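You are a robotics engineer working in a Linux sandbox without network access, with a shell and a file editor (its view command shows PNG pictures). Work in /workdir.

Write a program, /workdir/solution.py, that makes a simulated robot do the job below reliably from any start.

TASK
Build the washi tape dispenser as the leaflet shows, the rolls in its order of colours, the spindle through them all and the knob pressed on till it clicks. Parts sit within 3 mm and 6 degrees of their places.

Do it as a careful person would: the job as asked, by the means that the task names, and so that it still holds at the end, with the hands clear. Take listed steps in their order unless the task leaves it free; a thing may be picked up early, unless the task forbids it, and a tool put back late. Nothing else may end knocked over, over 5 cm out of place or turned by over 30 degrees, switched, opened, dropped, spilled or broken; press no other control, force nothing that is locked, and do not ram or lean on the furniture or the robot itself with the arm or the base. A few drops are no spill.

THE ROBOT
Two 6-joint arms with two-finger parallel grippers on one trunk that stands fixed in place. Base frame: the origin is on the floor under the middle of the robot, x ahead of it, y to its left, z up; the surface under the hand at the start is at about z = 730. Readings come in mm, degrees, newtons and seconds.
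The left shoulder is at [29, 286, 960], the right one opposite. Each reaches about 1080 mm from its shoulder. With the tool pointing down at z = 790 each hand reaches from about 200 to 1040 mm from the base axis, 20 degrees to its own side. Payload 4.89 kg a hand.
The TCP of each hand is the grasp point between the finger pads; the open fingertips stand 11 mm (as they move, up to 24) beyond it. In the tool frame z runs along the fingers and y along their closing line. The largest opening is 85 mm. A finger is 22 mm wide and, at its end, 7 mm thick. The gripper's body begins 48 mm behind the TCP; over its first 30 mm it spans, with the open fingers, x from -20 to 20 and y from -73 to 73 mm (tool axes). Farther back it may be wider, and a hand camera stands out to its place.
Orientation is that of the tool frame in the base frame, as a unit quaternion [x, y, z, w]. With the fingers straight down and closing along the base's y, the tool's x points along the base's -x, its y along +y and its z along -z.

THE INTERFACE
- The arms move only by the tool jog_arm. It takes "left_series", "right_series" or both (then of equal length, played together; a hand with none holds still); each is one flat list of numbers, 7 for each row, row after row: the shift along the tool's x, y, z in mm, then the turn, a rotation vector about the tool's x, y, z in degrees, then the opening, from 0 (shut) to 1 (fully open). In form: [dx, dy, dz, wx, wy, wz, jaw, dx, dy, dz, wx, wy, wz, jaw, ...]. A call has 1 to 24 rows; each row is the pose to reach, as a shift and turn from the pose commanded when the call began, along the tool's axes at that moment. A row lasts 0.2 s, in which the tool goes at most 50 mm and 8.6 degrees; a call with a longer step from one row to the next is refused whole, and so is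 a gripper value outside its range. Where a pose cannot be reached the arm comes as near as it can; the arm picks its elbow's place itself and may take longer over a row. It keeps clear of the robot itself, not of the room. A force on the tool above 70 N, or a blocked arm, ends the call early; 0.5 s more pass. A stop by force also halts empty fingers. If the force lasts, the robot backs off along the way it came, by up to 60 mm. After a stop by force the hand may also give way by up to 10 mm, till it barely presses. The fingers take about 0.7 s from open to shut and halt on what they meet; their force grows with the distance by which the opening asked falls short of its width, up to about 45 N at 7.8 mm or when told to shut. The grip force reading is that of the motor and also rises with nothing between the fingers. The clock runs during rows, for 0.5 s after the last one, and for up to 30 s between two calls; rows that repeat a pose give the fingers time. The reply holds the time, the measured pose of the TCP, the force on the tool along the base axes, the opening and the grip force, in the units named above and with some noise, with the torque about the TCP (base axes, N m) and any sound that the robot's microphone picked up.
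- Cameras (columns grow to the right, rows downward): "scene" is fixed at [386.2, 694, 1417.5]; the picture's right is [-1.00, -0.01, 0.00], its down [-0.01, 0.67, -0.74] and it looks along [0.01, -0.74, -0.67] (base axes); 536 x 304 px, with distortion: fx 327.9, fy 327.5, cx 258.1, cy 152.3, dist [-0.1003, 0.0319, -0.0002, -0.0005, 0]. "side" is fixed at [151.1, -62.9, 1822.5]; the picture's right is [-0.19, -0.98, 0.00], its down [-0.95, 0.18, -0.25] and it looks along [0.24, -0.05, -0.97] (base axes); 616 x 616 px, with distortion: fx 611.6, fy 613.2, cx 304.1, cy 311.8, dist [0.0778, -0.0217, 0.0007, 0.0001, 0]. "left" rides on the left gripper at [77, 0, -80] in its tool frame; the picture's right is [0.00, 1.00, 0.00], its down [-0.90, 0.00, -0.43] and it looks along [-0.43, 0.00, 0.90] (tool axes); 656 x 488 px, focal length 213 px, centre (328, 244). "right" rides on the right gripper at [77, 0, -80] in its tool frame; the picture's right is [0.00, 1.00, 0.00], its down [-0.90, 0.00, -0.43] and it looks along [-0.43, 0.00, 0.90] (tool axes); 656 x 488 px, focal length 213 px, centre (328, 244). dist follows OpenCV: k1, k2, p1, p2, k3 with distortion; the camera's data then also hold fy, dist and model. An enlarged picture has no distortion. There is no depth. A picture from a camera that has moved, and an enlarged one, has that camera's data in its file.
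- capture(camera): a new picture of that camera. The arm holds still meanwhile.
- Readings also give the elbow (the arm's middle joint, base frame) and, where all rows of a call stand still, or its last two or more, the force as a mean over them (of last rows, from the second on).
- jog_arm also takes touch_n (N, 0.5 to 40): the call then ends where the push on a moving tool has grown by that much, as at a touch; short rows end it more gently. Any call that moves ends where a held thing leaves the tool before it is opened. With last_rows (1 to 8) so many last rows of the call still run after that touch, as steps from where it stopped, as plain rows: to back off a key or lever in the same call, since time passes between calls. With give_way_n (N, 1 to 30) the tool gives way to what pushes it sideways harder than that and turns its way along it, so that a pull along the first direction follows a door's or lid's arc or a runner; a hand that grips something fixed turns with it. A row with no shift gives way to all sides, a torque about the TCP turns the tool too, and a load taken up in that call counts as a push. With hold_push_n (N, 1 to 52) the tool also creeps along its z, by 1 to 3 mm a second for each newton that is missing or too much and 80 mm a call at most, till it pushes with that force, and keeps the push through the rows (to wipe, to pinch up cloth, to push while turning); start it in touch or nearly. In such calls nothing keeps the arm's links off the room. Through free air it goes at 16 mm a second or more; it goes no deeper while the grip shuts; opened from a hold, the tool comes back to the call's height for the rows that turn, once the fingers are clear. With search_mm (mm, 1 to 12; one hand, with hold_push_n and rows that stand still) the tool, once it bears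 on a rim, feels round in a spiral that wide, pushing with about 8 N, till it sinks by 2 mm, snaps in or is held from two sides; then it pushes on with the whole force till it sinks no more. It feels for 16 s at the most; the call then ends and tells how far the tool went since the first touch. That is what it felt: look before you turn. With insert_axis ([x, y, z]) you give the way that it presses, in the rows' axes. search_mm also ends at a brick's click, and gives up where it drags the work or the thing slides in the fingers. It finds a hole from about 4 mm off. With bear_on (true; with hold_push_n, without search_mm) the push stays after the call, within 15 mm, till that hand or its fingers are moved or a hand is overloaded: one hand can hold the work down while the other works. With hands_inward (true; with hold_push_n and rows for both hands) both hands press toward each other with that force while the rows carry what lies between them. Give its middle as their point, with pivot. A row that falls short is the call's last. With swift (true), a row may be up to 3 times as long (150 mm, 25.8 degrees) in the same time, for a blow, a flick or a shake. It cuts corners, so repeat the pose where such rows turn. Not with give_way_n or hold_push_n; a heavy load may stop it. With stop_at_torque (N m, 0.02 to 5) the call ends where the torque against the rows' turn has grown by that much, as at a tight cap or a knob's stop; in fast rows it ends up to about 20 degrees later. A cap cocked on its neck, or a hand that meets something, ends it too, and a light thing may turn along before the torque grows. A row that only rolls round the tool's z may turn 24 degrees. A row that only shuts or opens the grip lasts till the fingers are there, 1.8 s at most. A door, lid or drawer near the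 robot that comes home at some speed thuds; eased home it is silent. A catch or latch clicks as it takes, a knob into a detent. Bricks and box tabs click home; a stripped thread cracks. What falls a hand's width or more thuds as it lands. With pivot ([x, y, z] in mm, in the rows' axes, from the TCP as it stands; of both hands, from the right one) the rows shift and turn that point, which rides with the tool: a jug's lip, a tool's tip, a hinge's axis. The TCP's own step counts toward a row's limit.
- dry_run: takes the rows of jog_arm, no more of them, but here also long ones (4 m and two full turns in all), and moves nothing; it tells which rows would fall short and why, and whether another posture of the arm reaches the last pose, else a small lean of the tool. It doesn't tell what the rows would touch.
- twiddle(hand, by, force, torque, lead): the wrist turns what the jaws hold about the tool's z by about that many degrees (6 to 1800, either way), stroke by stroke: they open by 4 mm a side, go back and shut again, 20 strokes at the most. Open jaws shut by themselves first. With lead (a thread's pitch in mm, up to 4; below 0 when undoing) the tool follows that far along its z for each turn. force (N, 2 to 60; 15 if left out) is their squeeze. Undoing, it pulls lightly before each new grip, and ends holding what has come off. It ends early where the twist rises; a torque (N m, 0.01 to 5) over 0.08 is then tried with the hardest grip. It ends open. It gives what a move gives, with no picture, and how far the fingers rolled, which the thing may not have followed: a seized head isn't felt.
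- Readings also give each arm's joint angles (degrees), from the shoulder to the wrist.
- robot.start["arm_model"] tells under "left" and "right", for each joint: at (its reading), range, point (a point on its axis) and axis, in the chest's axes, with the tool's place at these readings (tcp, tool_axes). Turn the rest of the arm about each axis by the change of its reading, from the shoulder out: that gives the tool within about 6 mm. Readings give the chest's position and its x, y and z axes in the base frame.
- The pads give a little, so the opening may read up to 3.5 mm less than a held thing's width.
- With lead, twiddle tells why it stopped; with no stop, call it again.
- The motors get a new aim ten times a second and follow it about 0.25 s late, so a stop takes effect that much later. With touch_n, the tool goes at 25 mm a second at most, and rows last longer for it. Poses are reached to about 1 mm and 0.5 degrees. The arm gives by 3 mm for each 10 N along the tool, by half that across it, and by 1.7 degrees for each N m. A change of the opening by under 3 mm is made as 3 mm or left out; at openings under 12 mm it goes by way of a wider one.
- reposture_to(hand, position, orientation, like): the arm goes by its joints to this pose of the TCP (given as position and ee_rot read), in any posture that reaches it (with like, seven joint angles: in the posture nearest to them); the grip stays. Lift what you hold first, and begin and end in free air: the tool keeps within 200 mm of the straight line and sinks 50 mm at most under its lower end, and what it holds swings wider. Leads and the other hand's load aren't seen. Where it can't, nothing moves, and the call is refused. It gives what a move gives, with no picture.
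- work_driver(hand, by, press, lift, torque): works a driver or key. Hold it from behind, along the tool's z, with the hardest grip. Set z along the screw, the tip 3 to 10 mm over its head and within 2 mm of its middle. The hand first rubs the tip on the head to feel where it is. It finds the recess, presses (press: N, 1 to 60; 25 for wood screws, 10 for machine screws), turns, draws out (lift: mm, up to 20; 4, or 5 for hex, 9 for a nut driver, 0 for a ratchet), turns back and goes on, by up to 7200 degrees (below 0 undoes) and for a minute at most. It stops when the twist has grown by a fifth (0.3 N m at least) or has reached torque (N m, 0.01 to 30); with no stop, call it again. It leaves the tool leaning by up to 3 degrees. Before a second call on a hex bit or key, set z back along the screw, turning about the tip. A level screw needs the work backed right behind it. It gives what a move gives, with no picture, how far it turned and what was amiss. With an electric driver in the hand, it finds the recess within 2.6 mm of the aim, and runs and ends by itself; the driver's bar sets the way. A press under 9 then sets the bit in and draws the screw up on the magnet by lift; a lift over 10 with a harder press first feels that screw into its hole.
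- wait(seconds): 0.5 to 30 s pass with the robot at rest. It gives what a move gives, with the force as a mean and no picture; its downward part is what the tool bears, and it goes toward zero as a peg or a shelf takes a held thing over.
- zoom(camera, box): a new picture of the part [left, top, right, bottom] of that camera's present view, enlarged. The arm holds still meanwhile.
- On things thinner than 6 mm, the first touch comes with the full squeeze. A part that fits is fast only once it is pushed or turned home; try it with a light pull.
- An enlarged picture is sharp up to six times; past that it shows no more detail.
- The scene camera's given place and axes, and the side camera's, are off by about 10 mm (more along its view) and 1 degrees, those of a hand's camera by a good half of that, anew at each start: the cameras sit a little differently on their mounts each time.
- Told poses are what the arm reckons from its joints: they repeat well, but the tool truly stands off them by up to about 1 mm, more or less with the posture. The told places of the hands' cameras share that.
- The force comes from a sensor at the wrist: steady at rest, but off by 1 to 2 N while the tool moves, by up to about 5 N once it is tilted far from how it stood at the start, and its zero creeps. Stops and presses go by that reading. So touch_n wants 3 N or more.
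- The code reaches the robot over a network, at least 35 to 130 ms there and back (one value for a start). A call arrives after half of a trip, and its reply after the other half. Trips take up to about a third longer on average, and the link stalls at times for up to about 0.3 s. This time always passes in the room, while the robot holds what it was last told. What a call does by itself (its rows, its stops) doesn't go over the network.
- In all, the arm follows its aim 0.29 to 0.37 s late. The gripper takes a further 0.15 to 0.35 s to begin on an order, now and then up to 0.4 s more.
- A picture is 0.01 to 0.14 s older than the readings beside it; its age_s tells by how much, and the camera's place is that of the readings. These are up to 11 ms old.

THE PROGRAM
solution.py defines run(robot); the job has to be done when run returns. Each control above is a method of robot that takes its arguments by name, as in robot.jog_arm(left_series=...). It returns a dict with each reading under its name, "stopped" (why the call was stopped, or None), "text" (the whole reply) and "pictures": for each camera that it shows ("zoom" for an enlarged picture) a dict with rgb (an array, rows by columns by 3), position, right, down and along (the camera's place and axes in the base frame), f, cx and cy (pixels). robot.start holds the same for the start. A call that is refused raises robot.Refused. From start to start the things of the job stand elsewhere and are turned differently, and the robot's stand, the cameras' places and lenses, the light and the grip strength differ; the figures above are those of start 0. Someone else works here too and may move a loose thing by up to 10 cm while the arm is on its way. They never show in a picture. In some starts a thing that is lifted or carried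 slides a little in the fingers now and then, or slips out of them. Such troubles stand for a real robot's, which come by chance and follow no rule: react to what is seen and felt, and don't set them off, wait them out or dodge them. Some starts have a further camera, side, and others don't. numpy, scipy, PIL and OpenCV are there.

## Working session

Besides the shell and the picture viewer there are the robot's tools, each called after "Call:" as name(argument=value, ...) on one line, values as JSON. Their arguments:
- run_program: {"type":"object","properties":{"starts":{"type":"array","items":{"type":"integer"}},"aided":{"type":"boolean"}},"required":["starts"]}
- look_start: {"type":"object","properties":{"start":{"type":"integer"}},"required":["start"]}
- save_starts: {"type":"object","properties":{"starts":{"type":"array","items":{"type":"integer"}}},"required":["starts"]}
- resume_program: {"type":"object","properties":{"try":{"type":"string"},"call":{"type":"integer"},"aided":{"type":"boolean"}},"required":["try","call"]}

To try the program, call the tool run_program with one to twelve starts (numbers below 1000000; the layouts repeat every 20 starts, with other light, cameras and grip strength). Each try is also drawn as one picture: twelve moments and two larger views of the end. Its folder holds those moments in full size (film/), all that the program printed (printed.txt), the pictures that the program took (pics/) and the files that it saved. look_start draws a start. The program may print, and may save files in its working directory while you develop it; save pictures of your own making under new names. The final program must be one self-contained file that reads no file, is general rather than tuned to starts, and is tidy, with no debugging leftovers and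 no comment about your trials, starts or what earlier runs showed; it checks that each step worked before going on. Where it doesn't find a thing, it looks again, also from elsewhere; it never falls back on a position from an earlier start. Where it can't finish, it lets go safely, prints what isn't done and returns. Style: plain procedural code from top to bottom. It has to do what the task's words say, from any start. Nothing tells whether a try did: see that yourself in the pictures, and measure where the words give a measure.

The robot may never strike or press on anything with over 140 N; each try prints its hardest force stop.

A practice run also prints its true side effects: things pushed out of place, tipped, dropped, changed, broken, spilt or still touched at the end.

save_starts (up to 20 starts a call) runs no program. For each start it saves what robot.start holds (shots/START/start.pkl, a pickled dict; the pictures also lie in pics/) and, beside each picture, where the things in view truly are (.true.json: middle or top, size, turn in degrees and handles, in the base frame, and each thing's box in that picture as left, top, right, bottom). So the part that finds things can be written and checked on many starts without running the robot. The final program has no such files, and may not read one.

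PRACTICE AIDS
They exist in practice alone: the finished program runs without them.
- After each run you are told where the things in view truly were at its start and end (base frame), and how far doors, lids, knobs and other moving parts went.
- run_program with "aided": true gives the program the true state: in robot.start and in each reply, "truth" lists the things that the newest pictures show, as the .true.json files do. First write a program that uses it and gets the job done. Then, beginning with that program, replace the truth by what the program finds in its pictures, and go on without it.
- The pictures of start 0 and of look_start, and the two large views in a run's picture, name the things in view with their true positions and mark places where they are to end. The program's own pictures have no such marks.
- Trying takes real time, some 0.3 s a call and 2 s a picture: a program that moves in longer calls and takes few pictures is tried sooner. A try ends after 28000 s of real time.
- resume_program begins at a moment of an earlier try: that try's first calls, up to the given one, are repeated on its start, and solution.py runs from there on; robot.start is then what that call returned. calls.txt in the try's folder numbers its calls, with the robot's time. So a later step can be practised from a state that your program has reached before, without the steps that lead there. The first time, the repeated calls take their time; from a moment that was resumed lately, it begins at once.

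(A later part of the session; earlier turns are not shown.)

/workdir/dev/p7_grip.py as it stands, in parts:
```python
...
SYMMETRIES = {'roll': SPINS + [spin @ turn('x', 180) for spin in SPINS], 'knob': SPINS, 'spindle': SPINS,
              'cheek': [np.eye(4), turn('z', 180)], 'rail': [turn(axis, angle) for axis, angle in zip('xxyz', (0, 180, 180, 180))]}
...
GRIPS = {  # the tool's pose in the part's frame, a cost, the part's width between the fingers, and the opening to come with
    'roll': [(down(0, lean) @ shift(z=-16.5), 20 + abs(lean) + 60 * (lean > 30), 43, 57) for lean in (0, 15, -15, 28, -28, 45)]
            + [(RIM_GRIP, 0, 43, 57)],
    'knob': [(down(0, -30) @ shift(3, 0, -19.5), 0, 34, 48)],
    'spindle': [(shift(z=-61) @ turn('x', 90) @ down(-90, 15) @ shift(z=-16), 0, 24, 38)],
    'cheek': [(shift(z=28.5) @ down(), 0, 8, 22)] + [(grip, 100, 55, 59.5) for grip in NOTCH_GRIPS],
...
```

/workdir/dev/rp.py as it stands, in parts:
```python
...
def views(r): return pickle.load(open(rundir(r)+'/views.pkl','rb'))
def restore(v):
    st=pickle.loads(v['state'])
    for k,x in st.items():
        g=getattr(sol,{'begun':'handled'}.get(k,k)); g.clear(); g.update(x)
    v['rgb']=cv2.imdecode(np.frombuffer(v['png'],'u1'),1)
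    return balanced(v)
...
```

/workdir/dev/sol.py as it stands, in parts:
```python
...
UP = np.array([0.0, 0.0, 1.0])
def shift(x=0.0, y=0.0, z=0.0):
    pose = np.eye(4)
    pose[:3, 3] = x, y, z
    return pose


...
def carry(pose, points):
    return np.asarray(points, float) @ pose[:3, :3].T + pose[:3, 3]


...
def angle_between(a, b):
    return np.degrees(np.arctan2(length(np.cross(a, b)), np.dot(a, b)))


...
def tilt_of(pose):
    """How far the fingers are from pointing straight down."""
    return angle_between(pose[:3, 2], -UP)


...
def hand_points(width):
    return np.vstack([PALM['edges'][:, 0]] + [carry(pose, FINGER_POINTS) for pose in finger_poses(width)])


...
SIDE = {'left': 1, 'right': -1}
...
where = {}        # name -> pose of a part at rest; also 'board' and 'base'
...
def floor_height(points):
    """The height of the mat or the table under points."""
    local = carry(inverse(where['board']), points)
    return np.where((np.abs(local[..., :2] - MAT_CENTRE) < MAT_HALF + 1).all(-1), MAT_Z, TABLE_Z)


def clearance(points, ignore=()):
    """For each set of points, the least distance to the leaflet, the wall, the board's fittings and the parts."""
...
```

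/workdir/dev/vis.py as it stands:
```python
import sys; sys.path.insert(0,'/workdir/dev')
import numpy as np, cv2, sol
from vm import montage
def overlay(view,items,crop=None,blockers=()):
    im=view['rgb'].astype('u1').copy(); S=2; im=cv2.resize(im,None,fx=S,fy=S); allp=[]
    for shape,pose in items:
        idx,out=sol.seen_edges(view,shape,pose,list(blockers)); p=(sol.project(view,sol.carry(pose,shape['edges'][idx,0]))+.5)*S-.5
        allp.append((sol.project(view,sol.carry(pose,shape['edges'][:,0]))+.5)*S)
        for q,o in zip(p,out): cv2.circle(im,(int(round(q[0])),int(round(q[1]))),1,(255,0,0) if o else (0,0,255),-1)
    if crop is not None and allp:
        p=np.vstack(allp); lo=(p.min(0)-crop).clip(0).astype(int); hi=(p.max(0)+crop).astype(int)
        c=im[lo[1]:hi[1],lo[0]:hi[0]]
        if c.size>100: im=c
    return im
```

```bash
cd /workdir/dev; cat p6_find.py p7_grip.py
```

```text
# ---------------------------------------------------------------- finding parts

CELL = 2.0
RESTS = {  # how a part can lie: its turn, the height of its origin, and the yaws to try
    'roll': [(np.eye(4), 7.5, [0]), (turn('x', 90), 21.5, range(0, 180, 15))],
    'knob': [(np.eye(4), 8, [0]), (turn('x', 90), 17, range(0, 180, 15))],
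    'rail': [(np.eye(4), 6, range(0, 180, 3))],
    'spindle': [(turn('x', -90), 17, range(0, 360, 5))],
    'cheek': [(np.eye(4), 33.5, range(0, 180, 6)), (turn('x', 90), 4, range(0, 360, 12))]}
WIDE, NARROW = [6, 4, 2.5, 1.5, 1.2, 1], [1.5, 1.2, 1, 1]


def others(name):
    """The shapes and poses of everything else that may hide a part."""
    things = [(shape_of(other), pose) for other, pose in where.items() if other not in (name, 'board')]
    return things + [(shape_of(held), tool(hand) @ grip) for hand, (held, grip) in load.items() if held != name]


def footprints(shape, rest):
    """For each colour of a shape, where it shows from straight above."""
    span = np.arange(-1, 1.001, 1 / (shape['radius'] // CELL + 8)) * (shape['radius'] // CELL + 8) * CELL
    grid = carry(inverse(rest), np.stack(np.meshgrid(span, span, np.arange(-34, 25, 3.0), indexing='ij'), -1))
    masks = {}
    for piece in shape['prisms']:
        masks[piece['colour']] = masks.get(piece['colour'], 0) | (gap([piece], grid) < 0).any(2)
    return {colour: mask.astype(np.uint8) for colour, mask in masks.items()}


def guesses(view, name, centre, reach):
    """The likeliest poses of a part in an area, from the pattern of its colours."""
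    shape, found = shape_of(name), []
    xs, ys = (np.arange(c - r - shape['radius'], c + r + shape['radius'], CELL) for c, r in zip(centre, reach))
    for rest, height, yaws in RESTS[kind(name)]:
        masks = footprints(shape, rest)
        main = max(masks, key=lambda colour: masks[colour].sum())
        border = cv2.dilate(masks[main], np.ones((11, 11))) - cv2.dilate(masks[main], np.ones((5, 5)))
        kernels = {colour: mask / mask.sum() * (1.0 if colour == main else 0.3) for colour, mask in masks.items()}
        kernels[main] = kernels[main] - 0.8 * border / border.sum()
        maps = {colour: np.multiply(*from_above(view, likeness(view, colour), xs, ys, MAT_Z + height + 4)) for colour in masks}
        size = len(border)
        scores = np.array([sum(cv2.filter2D(maps[colour], -1, cv2.warpAffine(
            kernel, cv2.getRotationMatrix2D((size // 2, size // 2), yaw, 1), (size, size)), borderType=cv2.BORDER_CONSTANT)
            for colour, kernel in kernels.items()) for yaw in yaws])
        best = scores.max(0)
        if main == 'white':
            best *= floor_height(np.dstack([*np.meshgrid(xs, ys, indexing='ij'), 0 * best]) + 0.0) == MAT_Z
        for _ in range(3):
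            row, column = np.unravel_index(best.argmax(), best.shape)
            point = np.array([xs[row], ys[column], 0])
            pose = shift(*point + UP * (floor_height(point) + height)) @ turn('z', yaws[scores[:, row, column].argmax()]) @ rest
            found.append((best[row, column], pose))
            cv2.circle(best, (column, row), int(shape['radius'] / CELL / 2) + 5, 0, -1)
    holders = [where['board'] @ shift(x, 220, 33.5) @ turn('z', 90) for x in (5, -75) if kind(name) == 'cheek']
    return holders + [pose for score, pose in sorted(found, key=lambda item: -item[0])[:4] if score > 0.2]


def match(views, name, pose):
    return np.mean([agreement(view, shape_of(name), pose, others(name)) for view in views])


def variants(name, pose):
    """Other ways in which a part may lie that look much the same from above."""
    if kind(name) == 'rail':
        return [pose @ turn('y', angle) for angle in (30, -30, 60, -60, 90)]
    if kind(name) in ('roll', 'knob') or name in handled:
        return [placed(turn('z', yaw) @ turn('x', 18) @ turn('z', -yaw) @ pose, pose[:3, 3]) for yaw in range(0, 360, 60)]
    return []


def refine(views, name, guess, thorough=True):
    """The pose of a part at rest near a guess, and how well it matches."""
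    shape, blockers = shape_of(name), others(name)
    tilt = 2 if kind(name) in ('cheek', 'spindle') and name not in handled else 8
    trials = [(guess, [4, 4, 0.5, 0.3, 0.3, 6], WIDE), (guess, [1.5, 1.5, 1, 1, 1, 1], NARROW),
              (guess, [5, 5, 5, tilt, tilt, 6], [10] + WIDE)]
    fits = [fit(views, shape, start, doubt, reaches, blockers, np.eye(4)) for start, doubt, reaches in trials]
    scores = [match(views, name, pose) * weight for pose, weight in zip(fits, (1, 1, 0.96))]
    if thorough and (max(scores) < 0.8 or kind(name) == 'rail'):
        for start in variants(name, fits[np.argmax(scores)]):
            fits.append(fit(views, shape, start, [4, 4, 4, tilt, tilt, 4], WIDE[1:], blockers, np.eye(4)))
            scores.append(match(views, name, fits[-1]) * 0.92)
    return fits[np.argmax(scores)], max(scores)


def plausibility(name, pose):
    """Less than 1 for a rare way of lying, for a place that proved wrong and for one that something else takes up."""
    if name in handled and near_seat(name, pose):
        return 1.0
    rare = kind(name) in ('roll', 'knob') and abs(pose[2, 2]) < 0.6 and name not in handled
    wrong = any(name == other and length(pose[:3, 3] - place[:3, 3]) < 25 for other, place in mistaken)
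    taken = np.mean(clearance(carry(pose, shape_of(name)['faces'][::7, :1]), [name]) < -1) > 0.04
    twin = any(length(pose[:3, 3] - where[other][:3, 3]) < 12 for other in ORDER if other in where and other != name)
    return 0.6 ** rare * 0.7 ** wrong * 0.6 ** (taken and name not in handled) * 0.3 ** twin


def seek(view, name, centre, reach):
    """The best match for a part in an area."""
    found = [(None, 0.0)]
    for guess in guesses(view, name, centre, reach):
        pose, score = refine([view], name, guess, thorough=False)
        found.append((pose, score * plausibility(name, pose)))
        if found[-1][1] > 0.6:
            break
    return max(found, key=lambda item: item[1])


def usual_hand(name):
    return 'right' if kind(name) in ('roll', 'spindle') else 'left'


def hands_for(name, point):
    """Both hands, the one that is better placed for a part first."""
    usual = 'left' if name in ROLLS and near_seat(name, shift(*point)) else usual_hand(name)
    above = shift(*point + 60 * UP) @ down()
    return sorted(SIDE, key=lambda hand: awkwardness(hand, above) + 150 * (hand != usual))


def look_down(hands, point, height, yaws=(0, 45, -45, 90, -90)):
    """Brings the camera of the first hand that can get there over a point."""
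    for hand in hands:
        make_room(hand)
        if view_from_above(hand, point, height, yaws):
            return hand
    raise Trouble('neither hand can look there')


def focus(name):
    """The middle and the radius of what there is to see of a part: of a spindle that is in, only the head."""
    if name == 'spindle' and near_seat(name, where[name]):
        return carry(where[name], [0, 0, -90]), 25
    return where[name][:3, 3], shape_of(name)['radius']


def close_look(hand, name):
    point, radius = focus(name)
    return photo(hand, around(point, radius + 30, 10))


def survey():
    """Notes where the loose parts lie, from three pictures along the board."""
    views = {y: photo(look_down([hand, OTHER[hand]], on_board(-40, y), 310, [0]))
             for hand, y in (('left', 270), ('left', 0), ('right', -270))}
    for name in sorted(ORDER, key=lambda name: -shape_of(name)['radius']):
        pose, score = max((seek(view, name, on_board(20, y)[:2], (220, 230)) for y, view in views.items()), key=lambda item: item[1])
        print('  survey', name, round(score, 2), None if pose is None else pose[:3, 3].round())  # DBG
        if score > 0.15:
            where[name] = pose


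def confirm(name, least):
    """Looks closely at the place where a part is thought to be. Gives the picture, or None if it is not there."""
    point, _ = focus(name)
    view = close_look(look_down(hands_for(name, point), point, 200), name)
    where[name], score = refine([view], name, where[name])
    note('confirm', name, where[name], score)  # DBG
    if score * plausibility(name, where[name]) > least:
        return view
    del where[name]


def locate(name):
    """Finds a part, wherever it has got to, and gives a close picture of it."""
    stations = [on_board(x, y) for x in (-60, 70) for y in (0, 260, -260)] + [on_board(0, 450), on_board(0, -430)]
    if name in where:
        last = np.r_[where[name][:2, 3], MAT_Z]
        stations = [last] + sorted(stations, key=lambda point: length(point - last))
        if view := confirm(name, 0.4):
            return view
    for point in stations:
        view = photo(look_down(hands_for(name, point), point, 290))
        pose, score = seek(view, name, point[:2], (220, 230))
        if score > 0.12:
            where[name] = pose
            if view := confirm(name, 0.35):
                return view
    raise Trouble('the %s is nowhere to be seen' % name)


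# ---------------------------------------------------------------- taking and holding

SPINS = [turn('z', angle) for angle in range(0, 360, 15)]
SYMMETRIES = {'roll': SPINS + [spin @ turn('x', 180) for spin in SPINS], 'knob': SPINS, 'spindle': SPINS,
              'cheek': [np.eye(4), turn('z', 180)], 'rail': [turn(axis, angle) for axis, angle in zip('xxyz', (0, 180, 180, 180))]}
RIM_GRIP = turn('x', -90) @ down(-90) @ shift(-2, 0, -13.5)
NOTCH_GRIPS = [shift(0, 4.8 * side, 6.2) @ down(90, 45 * side) @ shift(z=-19.5) for side in (1, -1)]
GRIPS = {  # the tool's pose in the part's frame, a cost, the part's width between the fingers, and the opening to come with
    'roll': [(down(0, lean) @ shift(z=-16.5), 20 + abs(lean) + 60 * (lean > 30), 43, 57) for lean in (0, 15, -15, 28, -28, 45)]
            + [(RIM_GRIP, 0, 43, 57)],
    'knob': [(down(0, -30) @ shift(3, 0, -19.5), 0, 34, 48)],
    'spindle': [(shift(z=-61) @ turn('x', 90) @ down(-90, 15) @ shift(z=-16), 0, 24, 38)],
    'cheek': [(shift(z=28.5) @ down(), 0, 8, 22)] + [(grip, 100, 55, 59.5) for grip in NOTCH_GRIPS],
    'rail': [(turn('y', roll) @ shift(y=along) @ down(90, lean) @ shift(z=-21.5), abs(along) + abs(lean), width, 25)
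             for roll, width in ((0, 10), (90, 12)) for along in (0, 15, -15) for lean in (0, 15, -15)]}


def aligned(name, pose, like):
    """Of the poses that put a part in the same place, the one that is turned most like another pose."""
    if kind(name) in ('cheek', 'rail'):
        return min((pose @ same for same in SYMMETRIES[kind(name)]), key=lambda p: length(untwist(inverse(like) @ p)[3:]))
    flipped = kind(name) == 'roll' and pose[:3, 2] @ like[:3, 2] < 0
    return placed(swing(like[:3, 2], pose[:3, 2] * (-1 if flipped else 1)) @ like, pose[:3, 3])


def squeeze_for(name):
    """The opening to ask for: the rolls are held lightly, all else firmly."""
    return 37.5 if kind(name) == 'roll' else 0


def grasps(name, hand):
    """The best ways for a hand to take a part where it lies: cost, tool pose, the part's width and the opening."""
    pose, options = where[name], []
    if kind(name) not in ('cheek', 'rail'):
        pose = aligned(name, pose, turn('z', heading(pose[:3, 2]) + 90) @ turn('x', 90))
    for same, (grip, cost, width, wide) in itertools.product(SYMMETRIES[kind(name)], GRIPS[kind(name)]):
        grasp = pose @ same @ grip
        tilt, slant = tilt_of(grasp), abs(90 - angle_between(grasp[:3, 1], UP))
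        if tilt > (64 if name == 'knob' else 55) or slant > 40:
            continue
        points = carry(grasp, np.vstack([hand_points(width), hand_points(wide)]))
        sunk = max(0, (floor_height(points) + 1.2 - points[:, 2]).max() / np.cos(np.radians(tilt)))
        grasp = grasp @ shift(z=-sunk)
        room = clearance(np.array([carry(grasp @ shift(z=z), hand_points(wide)) for z in (0, -20, -45)]), [name]).min()
        if sunk < 7 and room > -1:
            cost += 0.2 * tilt + 0.5 * slant + 5 * sunk + 12 * max(0, 6 - room) + effort(hand, grasp)
            cost += sum(60 * np.exp(-(angle_between(grasp[:3, 1], axis) / 25) ** 2) for axis in failed.get(name, []))
            options.append((cost, grasp, width, wide))
    return sorted(options, key=lambda option: option[0])[:12]


def approach(name, hands):
    """Brings a hand, open, to just above a part."""
    handicap = 1000 if name in ('spindle', 'knob') else 60
    options = [(cost + handicap * (hand != usual_hand(name)), hand, *rest) for hand in hands for cost, *rest in grasps(name, hand)]
    for _, hand, grasp, width, wide in sorted(options, key=lambda option: option[0]):
        make_room(hand)
        opening[hand] = wide
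        if travel(hand, grasp @ shift(z=-45), then=[grasp]):
            return hand, grasp, width, wide
    raise Trouble('no hand can get at the %s' % name)


def take(name, view):
    """Picks up a part that a picture has just shown."""
    hand, *_ = approach(name, SIDE)
    second = close_look(hand, name)
    where[name], _ = refine([second, view], name, where[name])
    note('hover', name, where[name], match([second], name, where[name]))  # DBG
    if match([second], name, where[name]) < 0.4:
        mistaken.append((name, where[name]))
        raise Trouble('the %s is no longer where it was' % name)
    hand, grasp, width, wide = approach(name, [hand])
    handled.add(name)
    blocked = feel(hand, grasp, touch=5, stride=4) > 3
    if blocked or abs(set_jaws(hand, squeeze_for(name)) - width) > 4:
        failed.setdefault(name, []).extend([grasp[:3, 1], -grasp[:3, 1]])
        set_jaws(hand, wide)
        move(hand, grasp @ shift(z=-45), 15)
        raise Trouble('the fingers did not get hold of the %s' % name)
    print('  took', name, hand, reading[hand + '_width'], untwist(inverse(tool(hand)) @ grasp).round(1), 'tilt %.0f' % tilt_of(grasp))  # DBG
    load[hand] = name, shift(*(inverse(tool(hand)) @ grasp)[:3, 3] * [1, 0, 1]) @ inverse(grasp) @ where.pop(name)
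    move(hand, raised(aim[hand], 30), 10)


def check_load(hand, also=np.zeros((0, 3))):
    """Measures how a part sits in the fingers. Gives the picture, which takes in some more points."""
    name, grip = load[hand]
    shape, blockers, best = shape_of(name), others(name), (0.0, None)
    view = photo(hand, np.vstack([carry(tool(hand) @ grip, 1.4 * shape['edges'][::5, 0]), also]))
    for angle, reaches in ((0, NARROW), (0, WIDE), (15, WIDE), (-15, WIDE), (35, WIDE), (-35, WIDE)):
        guess = tool(hand) @ shift(z=18) @ turn('y', angle) @ shift(z=-18) @ grip
        pose = fit([view], shape, guess, [4, 1, 4, 1, 6, 1], reaches, blockers, tool(hand))
        best = max(best, (agreement(view, shape, pose, blockers), pose), key=lambda option: option[0])
        if best[0] > 0.6 and reaches is WIDE:
            break
    if best[0] < 0.3:
        raise Trouble('the %s cannot be made out in the fingers' % name)
    print('  held', name, '%.2f' % best[0], untwist(inverse(tool(hand)) @ aligned(name, best[1], tool(hand) @ grip) @ inverse(placed(grip, np.zeros(3))) @ shift(*-grip[:3, 3]))[3:].round(1), (inverse(tool(hand)) @ best[1])[:3, 3].round(1), grip[:3, 3].round(1))  # DBG
    load[hand] = name, inverse(tool(hand)) @ best[1]
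    return view


def tool_for(hand, pose, attitude):
    """The tool pose, turned about like attitude, that brings the held part to a pose."""
    name, grip = load[hand]
    return aligned(name, pose, attitude @ grip) @ inverse(grip)


def release(hand, slack):
    """Opens the fingers a little, least where they are in a cheek's notches, and notes where the part stays."""
    name, grip = load.pop(hand)
    where[name], width = tool(hand) @ grip, reading[hand + '_width']
    set_jaws(hand, width + (4.5 if width > 50 else slack))


def hand_over(giver):
    """Passes a roll that is held flat to the other hand, which takes it by its rim."""
    taker, (name, _) = OTHER[giver], load[giver]
    make_room(giver)
    attitude, options = turn('x', -60 * SIDE[giver]) @ down(), []
    for x, y, z in itertools.product((0, -60, 60, 120), (135, 170, 100), (85, 115, 145)):
        meeting = shift(*on_board(x, y * SIDE[giver], z)) @ turn('z', 180 * (giver == 'left')) @ turn('x', 60)
        giving, taking = tool_for(giver, meeting, attitude), meeting @ RIM_GRIP
        room = min(clearance(swept_points(giver, [giving]))[0], clearance(carry(taking, hand_points(64))[None])[0])
        if room > 12:
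            options.append((awkwardness(giver, giving) + awkwardness(taker, taking) + 0.1 * abs(x) + 0.2 * abs(y - 135) + z, meeting))
    for _, meeting in sorted(options, key=lambda option: option[0])[:6]:
        if travel(giver, tool_for(giver, meeting, attitude)):
            break
    else:
        raise Trouble('the hands have no place to meet')
    check_load(giver)
    move(giver, tool_for(giver, meeting, attitude))
    opening[taker] = 60
    go(taker, meeting @ RIM_GRIP @ shift(z=-50), then=[meeting @ RIM_GRIP])
    held = tool(giver) @ load[giver][1]
    view = photo(taker, around(held[:3, 3], 30, 30))
    seen = fit([view], shape_of(name), held, [2, 2, 2, 3, 2, 2], WIDE[1:], others(name) + hand_blockers(giver), np.eye(4))
    print('  meet', (seen - held)[:3, 3].round(1), angle_between(seen[:3, 2], held[:3, 2]).round(1))  # DBG
    taking = aligned(name, seen, meeting) @ RIM_GRIP
    blocked = feel(taker, taking, touch=6, stride=5) > 3
    if blocked or abs(set_jaws(taker, squeeze_for(name)) - 42) > 2.5:
        set_jaws(taker, 60)
        move(taker, taking @ shift(z=-60), 15)
        raise Trouble('the other hand did not get hold of the %s' % name)
    del load[giver]
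    load[taker] = name, inverse(tool(taker)) @ seen
    set_jaws(giver, 56)
    move(giver, aim[giver] @ shift(z=-55), 20)
    park(giver)
    return taker


def hand_blockers(hand):
    return [(dict(prisms=FINGER, radius=85), tool(hand) @ pose) for pose in finger_poses(reading[hand + '_width'])]


def set_down(hand, lean=0.0):
    """Puts the held part down on a free spot of the mat, leaning over sideways if it is to topple."""
    name, grip = load[hand]
    make_room(hand)
    rests = RESTS[kind(name)] + [(turn('y', 90), 8, None)] * (kind(name) == 'rail')
    options = [(tool_for(hand, rest, down(yaw)), height) for rest, height, _ in rests for yaw in range(0, 360, 90)]
    attitude, height = min(options, key=lambda option: tilt_of(option[0]) + option[1])
    attitude, options = placed(attitude, np.zeros(3)) @ turn('x', lean), []
    for x, y, yaw in itertools.product(range(-100, 141, 40), range(-340, 341, 40), range(0, 360, 45)):
        spot = on_board(x, y, height + 2 * bool(lean))
        put, opposite = (shift(*spot) @ turn('z', yaw + half) @ attitude @ shift(*-grip[:3, 3]) for half in (0, 180))
        again = opposite if name == 'knob' and height > 10 else shift(*spot + 20 * UP) @ down()
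        cost = effort(hand, put) + 2 * awkwardness(usual_hand(name), again) + 0.2 * length(spot - aim[hand][:3, 3])
        options.append((cost + 0.5 * max(0, x - 40), put, again))
    for _, put, again in sorted(options, key=lambda option: option[0])[:400]:
        on_mat = (floor_height(carry(put @ grip, shape_of(name)['edges'][::9, 0])) == MAT_Z).all()
        room = min(clearance(swept_points(hand, [put]))[0], clearance(carry(again, hand_points(57))[None])[0] + 10)
        if on_mat and room > 20 and travel(hand, raised(put, 35), then=[put]):
            feel(hand, raised(put, -6), stride=3)
            release(hand, 10)
            move(hand, aim[hand] @ shift(z=-45), 10)
            return
    raise Trouble('there is no free spot for the %s' % name)
```

```bash
cd /workdir/dev; cat p8_build.py dbg.py build.py rp.py ed.py
```

```text
# ---------------------------------------------------------------- building


def is_seated(name):
    """Whether a part lies in its place, as far as a picture from above can tell."""
    error = untwist(inverse(aligned(name, seat(name), where[name])) @ where[name])
    offset = (where[name] - seat(name))[:3, 3]
    if name in handled: print('  seated?', name, offset.round(1), error[3:].round(1))  # DBG
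    return length(offset * [1, 1, 0.7]) < 3.5 and length(error[3:] * [1, 0.2 if kind(name) == 'rail' else 1, 1]) < 7


def measure_base(view):
    level = shift(*where['base'][:2, 3], MAT_Z) @ turn('z', heading(where['base'][:3, 0]))
    fits = [fit([view], SHAPES['base'], level, [1.5, 1.5, 1, 0.15, 0.15, 0.7], reaches, others('base'))
            for reaches in (NARROW, WIDE[2:])]
    where['base'] = max(fits, key=lambda pose: agreement(view, SHAPES['base'], pose, others('base')))
    print('  base', untwist(inverse(where['board']) @ where['base']).round(1), '%.2f' % agreement(view, SHAPES['base'], where['base'], others('base')))  # DBG


def aim_at_seat(hand, attitude):
    """Measures the held part and the base in one picture. Gives the tool pose that seats the part."""
    name, _ = load[hand]
    measure_base(check_load(hand, around(seat(name)[:3, 3] - 20 * UP, 55)))
    return tool_for(hand, seat(name), attitude)


def has_sunk(hand):
    """Whether the held part is down in its seat."""
    name, grip = load[hand]
    return (tool(hand) @ grip - seat(name))[2, 3] < 3.5


def lower_in(hand, yaws, above, slack):
    """Lowers the held part into its seat. Where it lands on the rim, the hand feels round for the way in."""
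    name, _ = load[hand]
    make_room(hand)
    options = [tool_for(hand, seat(name), down(yaw)) for yaw in yaws]
    options.sort(key=lambda pose: effort(hand, pose) - 30 * min(3, clearance(carry(pose, hand_points(45))[None])[0]))
    if not any(travel(hand, raised(goal, above), then=[goal]) for goal in options):
        raise Trouble('the %s arm cannot reach the place of the %s' % (hand, name))
    attitude = aim[hand]
    for nudge in (0, 0.6, -0.6, 1.2, -1.2, 1.8, -1.8):
        goal = shift(y=nudge) @ aim_at_seat(hand, attitude)
        move(hand, raised(goal, above))
        any(feel(hand, raised(goal, height), stride=3) for height in (24, 14, -4))
        print('  lower', name, nudge, (tool(hand) - goal)[:3, 3].round(1), force(hand))  # DBG
        if kind(name) == 'cheek' and not has_sunk(hand) and tool(hand)[2, 3] < goal[2, 3] + 14:
            play({hand: [aim[hand]] * 2}, hold_push_n=8, search_mm=3, insert_axis=list(-aim[hand][2, :3]))
            aim[hand] = placed(aim[hand], tool(hand)[:3, 3])
            print('  searched', name, (tool(hand) - goal)[:3, 3].round(1), force(hand))  # DBG
        if has_sunk(hand):
            release(hand, slack)
            move(hand, raised(aim[hand], above), 10)
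            return
        move(hand, raised(goal, above), 10)
    raise Trouble('the %s does not go into its place' % name)


def fit_cheek(hand):
    lower_in(hand, [0] if reading[hand + '_width'] < 20 else [-90, 90], 35, 10)


def fit_roll(hand):
    slant = 90 - abs(90 - tilt_of(load[hand][1]))
    if 33 < slant < 70:
        set_down(hand)
    else:
        hand = hand_over(hand) if slant < 45 else hand
        lower_in(hand, [-90 * SIDE[hand]], 55, 9)


def fit_rail(hand):
    print('  bar width', reading[hand + '_width'])  # DBG
    if reading[hand + '_width'] > 11:
        set_down(hand, lean=48)
    else:
        lower_in(hand, [-90, 90], 40, 4.5)


def fingertip(hand, point):
    """The tool pose in which the edge of the shut fingertips meets a point at the dispenser's end."""
    return shift(*point) @ down(90 * SIDE[hand], 15) @ shift(-11, 0, -25)


def push_spindle():
    """Pushes the spindle home by its head, and leaves the right hand's shut fingers against it."""
    head, home = (carry(pose, [0, 0, -93]) for pose in (where['spindle'], seat('spindle')))
    opening['right'] = 0
    go('right', fingertip('right', head * [0, 1, 0] + home * [1, 0, 1] - [0, 18, 0]), then=[fingertip('right', home)])
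    unloaded['right'] = force('right')
    short = feel('right', fingertip('right', home), touch=8, stride=3)
    print('  pushed', round(short, 1), force('right'))  # DBG
    where['spindle'] = seat('spindle') @ shift(z=-short)
    if short > 3:
        move('right', shift(y=-15) @ aim['right'], 10)
        raise Trouble('the spindle does not go through')


def fit_spindle(hand):
    """Feeds the spindle through the right cheek and the rolls as far as the fingers allow, then pushes it home."""
    make_room(hand)
    attitude, outside = down(-90, 15), shift(y=-186)
    go(hand, raised(outside @ tool_for(hand, seat('spindle'), attitude), 15))
    for x, z in ((0, 0), (0, 1.5), (1.5, 0), (-1.5, 0), (0, -1.5)):
        goal = shift(x, 0, z + 1) @ aim_at_seat(hand, attitude)
        move(hand, outside @ goal)
        fed = shift(y=on_board(y=-102)[1] - carry(goal, [0, 0, 14])[1]) @ goal
        short = feel(hand, fed, touch=6, stride=4)
        print('  fed', round(short, 1), force(hand))  # DBG
        if short < 3:
            break
        move(hand, outside @ goal, 10)
    else:
        raise Trouble('the spindle does not go in')
    release(hand, 14)
    move(hand, aim[hand] @ shift(z=-50), 15)
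    push_spindle()
    move(hand, shift(y=-15) @ aim[hand], 10)


def press_together():
    """Presses the knob on between both hands, in steps and evenly from both sides, until it clicks."""
    pushes = dict(left=0.0, right=0.0)
    for _ in range(30):
        if heard or max(pushes.values()) > 55:
            break
        paths = {}
        for hand in SIDE:
            axes, more = aim[hand][:3, :3], np.clip(4 + 0.7 * (pushes[OTHER[hand]] - pushes[hand]), -2, 6)
            paths[hand] = [shift(*axes @ (COMPLIANCE * axes[1] * -SIDE[hand] * more)) @ aim[hand]] * 2
        play(paths)
        pushes = {hand: (force(hand) - unloaded[hand])[1] * SIDE[hand] for hand in SIDE}
        print('   press %.1f %.1f' % tuple(pushes.values()), reading['left_position'], reading['right_position'], heard)  # DBG
    play({hand: [placed(aim[hand], tool(hand)[:3, 3])] * 2 for hand in SIDE})


def shows_hole(view, pose):
    """Whether the knob's face that ought to be plain has the hole in it."""
    spots = np.vstack([np.c_[ring(radius), np.full(48, 8)] for radius in (1, 3, 5, 7, 9)])
    light = sample(view['image'], project(view, carry(pose, spots))).sum(-1)
    print('  hole?', np.percentile(light, [10, 50, 90]).round(2))  # DBG
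    return np.percentile(light, 10) < 0.8 * np.percentile(light, 90)


def fit_knob(hand):
    """Slides the knob onto the spindle's peg and presses it on, with the right hand backing the spindle."""
    if shows_hole(check_load(hand), tool(hand) @ load[hand][1]):
        load[hand] = 'knob', load[hand][1] @ turn('x', 180)
        return set_down(hand)
    attitude, outside = down(90, 60), shift(y=16)
    heard.clear()
    push_spindle()
    go(hand, shift(0, 25, 0) @ tool_for(hand, seat('knob'), attitude), then=[tool_for(hand, seat('knob'), attitude)])
    for x, z in ((0, 0), (0, 1.5), (0, -1.5), (1.5, 0), (-1.5, 0), (0, 3), (0, -3)):
        goal = shift(x, 0, z) @ aim_at_seat(hand, attitude)
        move(hand, outside @ goal)
        unloaded[hand] = force(hand)
        short = feel(hand, shift(y=-2) @ goal, stride=1.5) - 2
        print('  knob on', x, z, round(short, 1), (tool(hand) - goal)[:3, 3].round(1), force(hand))  # DBG
        if short < 5.5:
            break
        move(hand, outside @ goal, 5)
    else:
        raise Trouble('the knob does not go onto the peg')
    press_together()
    release(hand, 12)
    move(hand, aim[hand] @ shift(z=-45), 10)
    move('right', shift(y=-20) @ aim['right'], 10)


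def press_knob():
    """Presses a knob that sits loose on the peg, with the shut fingers of both hands."""
    face = carry(seat('knob'), [0, 0, 8])
    push_spindle()
    opening['left'] = 0
    go('left', fingertip('left', face + [0, 25, 0]), then=[fingertip('left', face)])
    unloaded['left'] = force('left')
    feel('left', fingertip('left', face - [0, 3, 0]), stride=2)
    press_together()
    for hand in SIDE:
        move(hand, shift(y=20 * SIDE[hand]) @ aim[hand], 10)


FITTERS = {'cheek': fit_cheek, 'roll': fit_roll, 'spindle': fit_spindle, 'knob': fit_knob, 'rail': fit_rail}


def advance(name):
    """Does the next thing that a part needs. Tells whether it was seen to be in its place."""
    if not load:
        view = locate(name)
        if is_seated(name) and (name != 'knob' or heard):
            return True
        if name == 'spindle' and near_seat(name, where[name]):
            push_spindle()
        elif name == 'knob' and near_seat(name, where[name]):
            press_knob()
        else:
            take(name, view)
    for hand in list(load):
        if name in ('spindle', 'knob') and hand != usual_hand(name):
            set_down(hand)
        else:
            FITTERS[kind(name)](hand)
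    return False


def attempt(step, *arguments):
    """Runs a step and gives its result; where it runs into trouble, says so and gives None."""
    try:
        return step(*arguments)
    except (Trouble, robot.Refused) as trouble:
        print('%.0f s: %s' % (reading['time'], trouble))


def build_in(name):
    """Works at a part until it is seen in its place. One that stays in the hand through troubles is taken anew."""
    troubles = 0
    for _ in range(12):
        if reading['time'] > TIME_LIMIT:
            break
        outcome = attempt(advance, name)
        if outcome:
            return True
        troubles = troubles + 1 if outcome is None and load else 0
        if troubles > 1:
            attempt(set_down, next(iter(load)))
    return False


def run(interface):
    global robot
    robot = interface
    reading.update(robot.start)
    left_to_do = list(ORDER)
    left_to_do = [n for n in ORDER if n not in globals().get('SKIP', ())]  # DBG
    if any(attempt(get_bearings) for _ in range(2)):
        attempt(survey)
        while left_to_do and build_in(left_to_do[0]):
            done.add(left_to_do.pop(0))
        for hand in list(load):
            attempt(set_down, hand)
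        for hand in SIDE:
            attempt(park, hand)
    print('Not done: ' + ', '.join(left_to_do) if left_to_do else 'The dispenser is built.')
    print('end', reading['time'])  # DBG


# ==== development wrapper ====
import pickle as _pk, traceback as _tb, sys as _sys
_run = run
TRUTH, VIEWS, EVENTS = {}, [], []
class _Rec:
    def __init__(s, r):
        s.r = r; s.start = r.start; s.Refused = r.Refused; s.log = [('start', {}, s.pack(r.start))]
    def pack(s, rep):
        return {k: v for k, v in rep.items() if k != 'pictures'}
    def __getattr__(s, name):
        def call(**kw):
            try: rep = getattr(s.r, name)(**kw)
            except s.r.Refused as e:
                s.log.append((name, kw, {'refused': str(e)})); raise
            s.log.append((name, kw, s.pack(rep)))
            text = rep.get('text', '')
            if rep.get('time', 0) - s.start['time'] > 1500 or 'the hardest at' in text: raise SystemError('watchdog ' + text[-300:])
            if name == 'jog_arm':
                odd = [l for l in text.split('\n') if not l.startswith(('left_', 'right_', 'time', 'chest')) and 'as much as was asked' not in l and 'joints allow' not in l and 'so far' not in l]
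                if odd: print('   >> call', len(s.log) - 1, [l[:150] for l in odd])
            if 'truth' in rep: TRUTH.update({t['name'] + (str(round(t['centre'][0] / 40)) + str(round(t['centre'][1] / 40)) if 'cheek' in t['name'] else ''): t for t in rep['truth']})
            return rep
        return call
def note(tag, name, pose, score):
    key = {'rail': 'wooden back rail', 'bar': 'gold front bar'}.get(name, name.split()[-1])
    T = [t for n, t in TRUTH.items() if (key + ' washi' in n if name in ROLLS else key in n and 'washi' not in n)]
    e = min((pose[:3, 3] - t['centre'] for t in T), key=length).round(1) if T else ''
    print(' ', tag, name, '%.2f' % score, pose[:3, 3].round(1), 'tilt %.0f' % angle_between(pose[:3, 2], UP), e, 't%.0f v%d c%d' % (reading['time'], len(VIEWS) - 1, len(robot.log) - 1))
np.set_printoptions(suppress=True, linewidth=200)
_photo = photo
def photo(hand, points=None):
    v = _photo(hand, points)
    f = _sys._getframe(1)
    VIEWS.append(dict({k: x for k, x in v.items() if k not in ('image', 'burnt', 'likeness', 'rgb')}, png=cv2.imencode('.png', v['rgb'])[1].tobytes(),
                      tag=f.f_code.co_name + '<' + f.f_back.f_code.co_name, call=len(robot.log) - 1,
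                      state=_pk.dumps(dict(where=where, load=load, reading={k: x for k, x in reading.items() if k not in ('pictures', 'truth')}, aim=aim, opening=opening, mount=mount, lens=lens, handled=handled, heard=heard, unloaded=unloaded, done=done, failed=failed))))
    return v
class _Tee:
    def __init__(s): s.f = open('trace.txt', 'w')
    def write(s, t): s.f.write(t)
    def flush(s): s.f.flush()
def run(r):
    rec = _Rec(r); out = _sys.stdout; _sys.stdout = _Tee()
    try: _run(rec)
    except Exception: print(_tb.format_exc()[-1500:])
    _sys.stdout.flush(); _sys.stdout = out
    print(''.join(l for l in open('trace.txt') if not l.startswith((' ', 'cal')))[-900:])
    _pk.dump(VIEWS, open('views.pkl', 'wb'))
    _pk.dump(rec.log, open('log.pkl', 'wb'))
import sys,glob,os
parts=sys.argv[1:] or sorted(glob.glob('/workdir/dev/p[0-9]_*.py'))
s=''.join(open(p).read() for p in parts)
clean=''.join(l for l in s.splitlines(True) if not l.rstrip().endswith('# DBG'))
compile(clean,'s','exec')
full=s+open('/workdir/dev/dbg.py').read()
if os.environ.get('RESUME'):
    import pickle,base64
    d,i=os.environ['RESUME'].split(':'); v=pickle.load(open('/workdir/runs/'+d+'/views.pkl','rb'))[int(i)]
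    resume='''
import base64
def get_bearings():
    for k, x in _pk.loads(base64.b64decode(%r)).items():
        if k != 'reading': globals()[{'begun': 'handled'}.get(k, k)].update(x)
    for h in SIDE: aim[h] = tool(h)
    return True
SKIP = %r
def survey(): pass
'''%(base64.b64encode(v['state']),list(pickle.loads(v['state'])['done']))
    print('resume at call',v['call']-1)
else: resume=''
open('/workdir/dev/sol.py','w').write(full)
s=clean if os.environ.get('FINAL') else full+resume
open('/workdir/solution.py','w').write(s); compile(s,'s','exec'); print(len(clean.split('\n')),'lines')
import sys; sys.path.insert(0,'/workdir/dev')
import pickle, glob, numpy as np, cv2, sol
from vis import overlay, montage
from sol import *
def rundir(r): return r if '/' in str(r) else sorted(glob.glob('/workdir/runs/*_start%s'%r))[-1]
def views(r): return pickle.load(open(rundir(r)+'/views.pkl','rb'))
def restore(v):
    st=pickle.loads(v['state'])
    for k,x in st.items():
        g=getattr(sol,{'begun':'handled'}.get(k,k)); g.clear(); g.update(x)
    v['rgb']=cv2.imdecode(np.frombuffer(v['png'],'u1'),1)
    return balanced(v)
def state_after(V,i):
    return pickle.loads(V[min(i+1,len(V)-1)]['state'])
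if __name__=='__main__':
    V=views(sys.argv[1]); it=[]
    if len(sys.argv)==2: print(' '.join('%d:%s'%(i,v['tag'].split('<')[-1]) for i,v in enumerate(V))); sys.exit()
    for i in map(int,sys.argv[2:]):
        v=restore(V[i]); st=state_after(V,i)
        items=[(shape_of(n),p) for n,p in st['where'].items() if n!='board']+[(shape_of(n),sol.tool(h)@g) for h,(n,g) in st['load'].items() if h in sol.load]
        it.append(('%d %s'%(i,v['tag']),overlay(v,items,blockers=items)))
    n=len(it); montage(it,min(n,2 if n<=4 else 3),1.2 if n<=2 else 1.0 if n<=4 else 0.75)
def sub(f,a,b,n=1):
    f='/workdir/dev/'+f; s=open(f).read(); assert a in s,(f,a); open(f,'w').write(s.replace(a,b,n))
def between(f,a,b,new):
    f='/workdir/dev/'+f; s=open(f).read(); i=s.index(a); j=s.index(b,i) if b else len(s); open(f,'w').write(s[:i]+new+s[j:])
```

```bash
cd /workdir/dev; cat > /tmp/t1.py <<'E'
import sys; sys.path.insert(0,'/workdir/dev')
from rp import *
V=views('/workdir/runs/014_start0'); v=restore(V[-1])
np.set_printoptions(precision=1,suppress=True)
print({k:p[:3,3].round() for k,p in sol.where.items()})
name='right cheek'
pose=sol.where.get(name)
print(pose)
for hand in SIDE:
  for same,(grip,cost,width,wide) in itertools.product(SYMMETRIES['cheek'],GRIPS['cheek']):
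    grasp=pose@same@grip
    tilt, slant = tilt_of(grasp), abs(90 - angle_between(grasp[:3, 1], UP))
    points = carry(grasp, np.vstack([hand_points(width), hand_points(wide)]))
    sunk = max(0, (floor_height(points) + 1.2 - points[:, 2]).max() / np.cos(np.radians(tilt)))
    g2 = grasp @ shift(z=-sunk)
    room = clearance(np.array([carry(g2 @ shift(z=z), hand_points(wide)) for z in (0, -20, -45)]), [name]).min()
    print(hand,width,round(tilt),round(slant),round(sunk,1),round(room,1))
E
python3 build.py; python3 /tmp/t1.py; python3 rp.py /workdir/runs/014_start0
```

```text
1461 lines
{'board': array([ 366., -120.,  738.]), 'base': array([ 366., -119.,  738.]), 'spindle': array([ 492., -112.,  761.]), 'rail': array([509., 126., 747.]), 'bar': array([249., 260., 744.]), 'pink': array([ 220., -332.,  737.]), 'orange': array([ 331., -347.,  745.]), 'yellow': array([ 267., -492.,  745.]), 'green': array([ 409., -491.,  746.]), 'teal': array([ 517., -360.,  748.]), 'blue': array([ 399., -284.,  745.]), 'purple': array([ 237., -404.,  745.]), 'knob': array([368., 276., 746.]), 'left cheek': array([366., -43., 779.]), 'right cheek': array([412.,  48., 743.])}
[[ -0.1   0.    1.  411.6]
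 [  1.   -0.    0.1  48.2]
 [  0.    1.   -0.  742.8]
 [  0.    0.    0.    1. ]]
left 8 90 89 0 -119.2
left 55 45 1 0.4 -52.0
left 55 135 1 0 -123.6
left 8 90 89 0 -119.2
left 55 135 1 0 -123.6
left 55 45 1 0.4 -52.0
right 8 90 89 0 -119.2
right 55 45 1 0.4 -52.0
right 55 135 1 0 -123.6
right 8 90 89 0 -119.2
right 55 135 1 0 -123.6
right 55 45 1 0.4 -52.0
0:run 1:run 2:get_bearings 3:get_bearings 4:get_bearings 5:get_bearings 6:get_bearings 7:get_bearings 8:get_bearings 9:get_bearings 10:run 11:run 12:run 13:confirm 14:take 15:aim_at_seat 16:lower_in 17:confirm 18:confirm 19:take 20:confirm 21:advance 22:confirm 23:confirm 24:confirm 25:confirm 26:confirm
```

```bash
cd /workdir
python3 dev/build.py
```

```text
1461 lines
```

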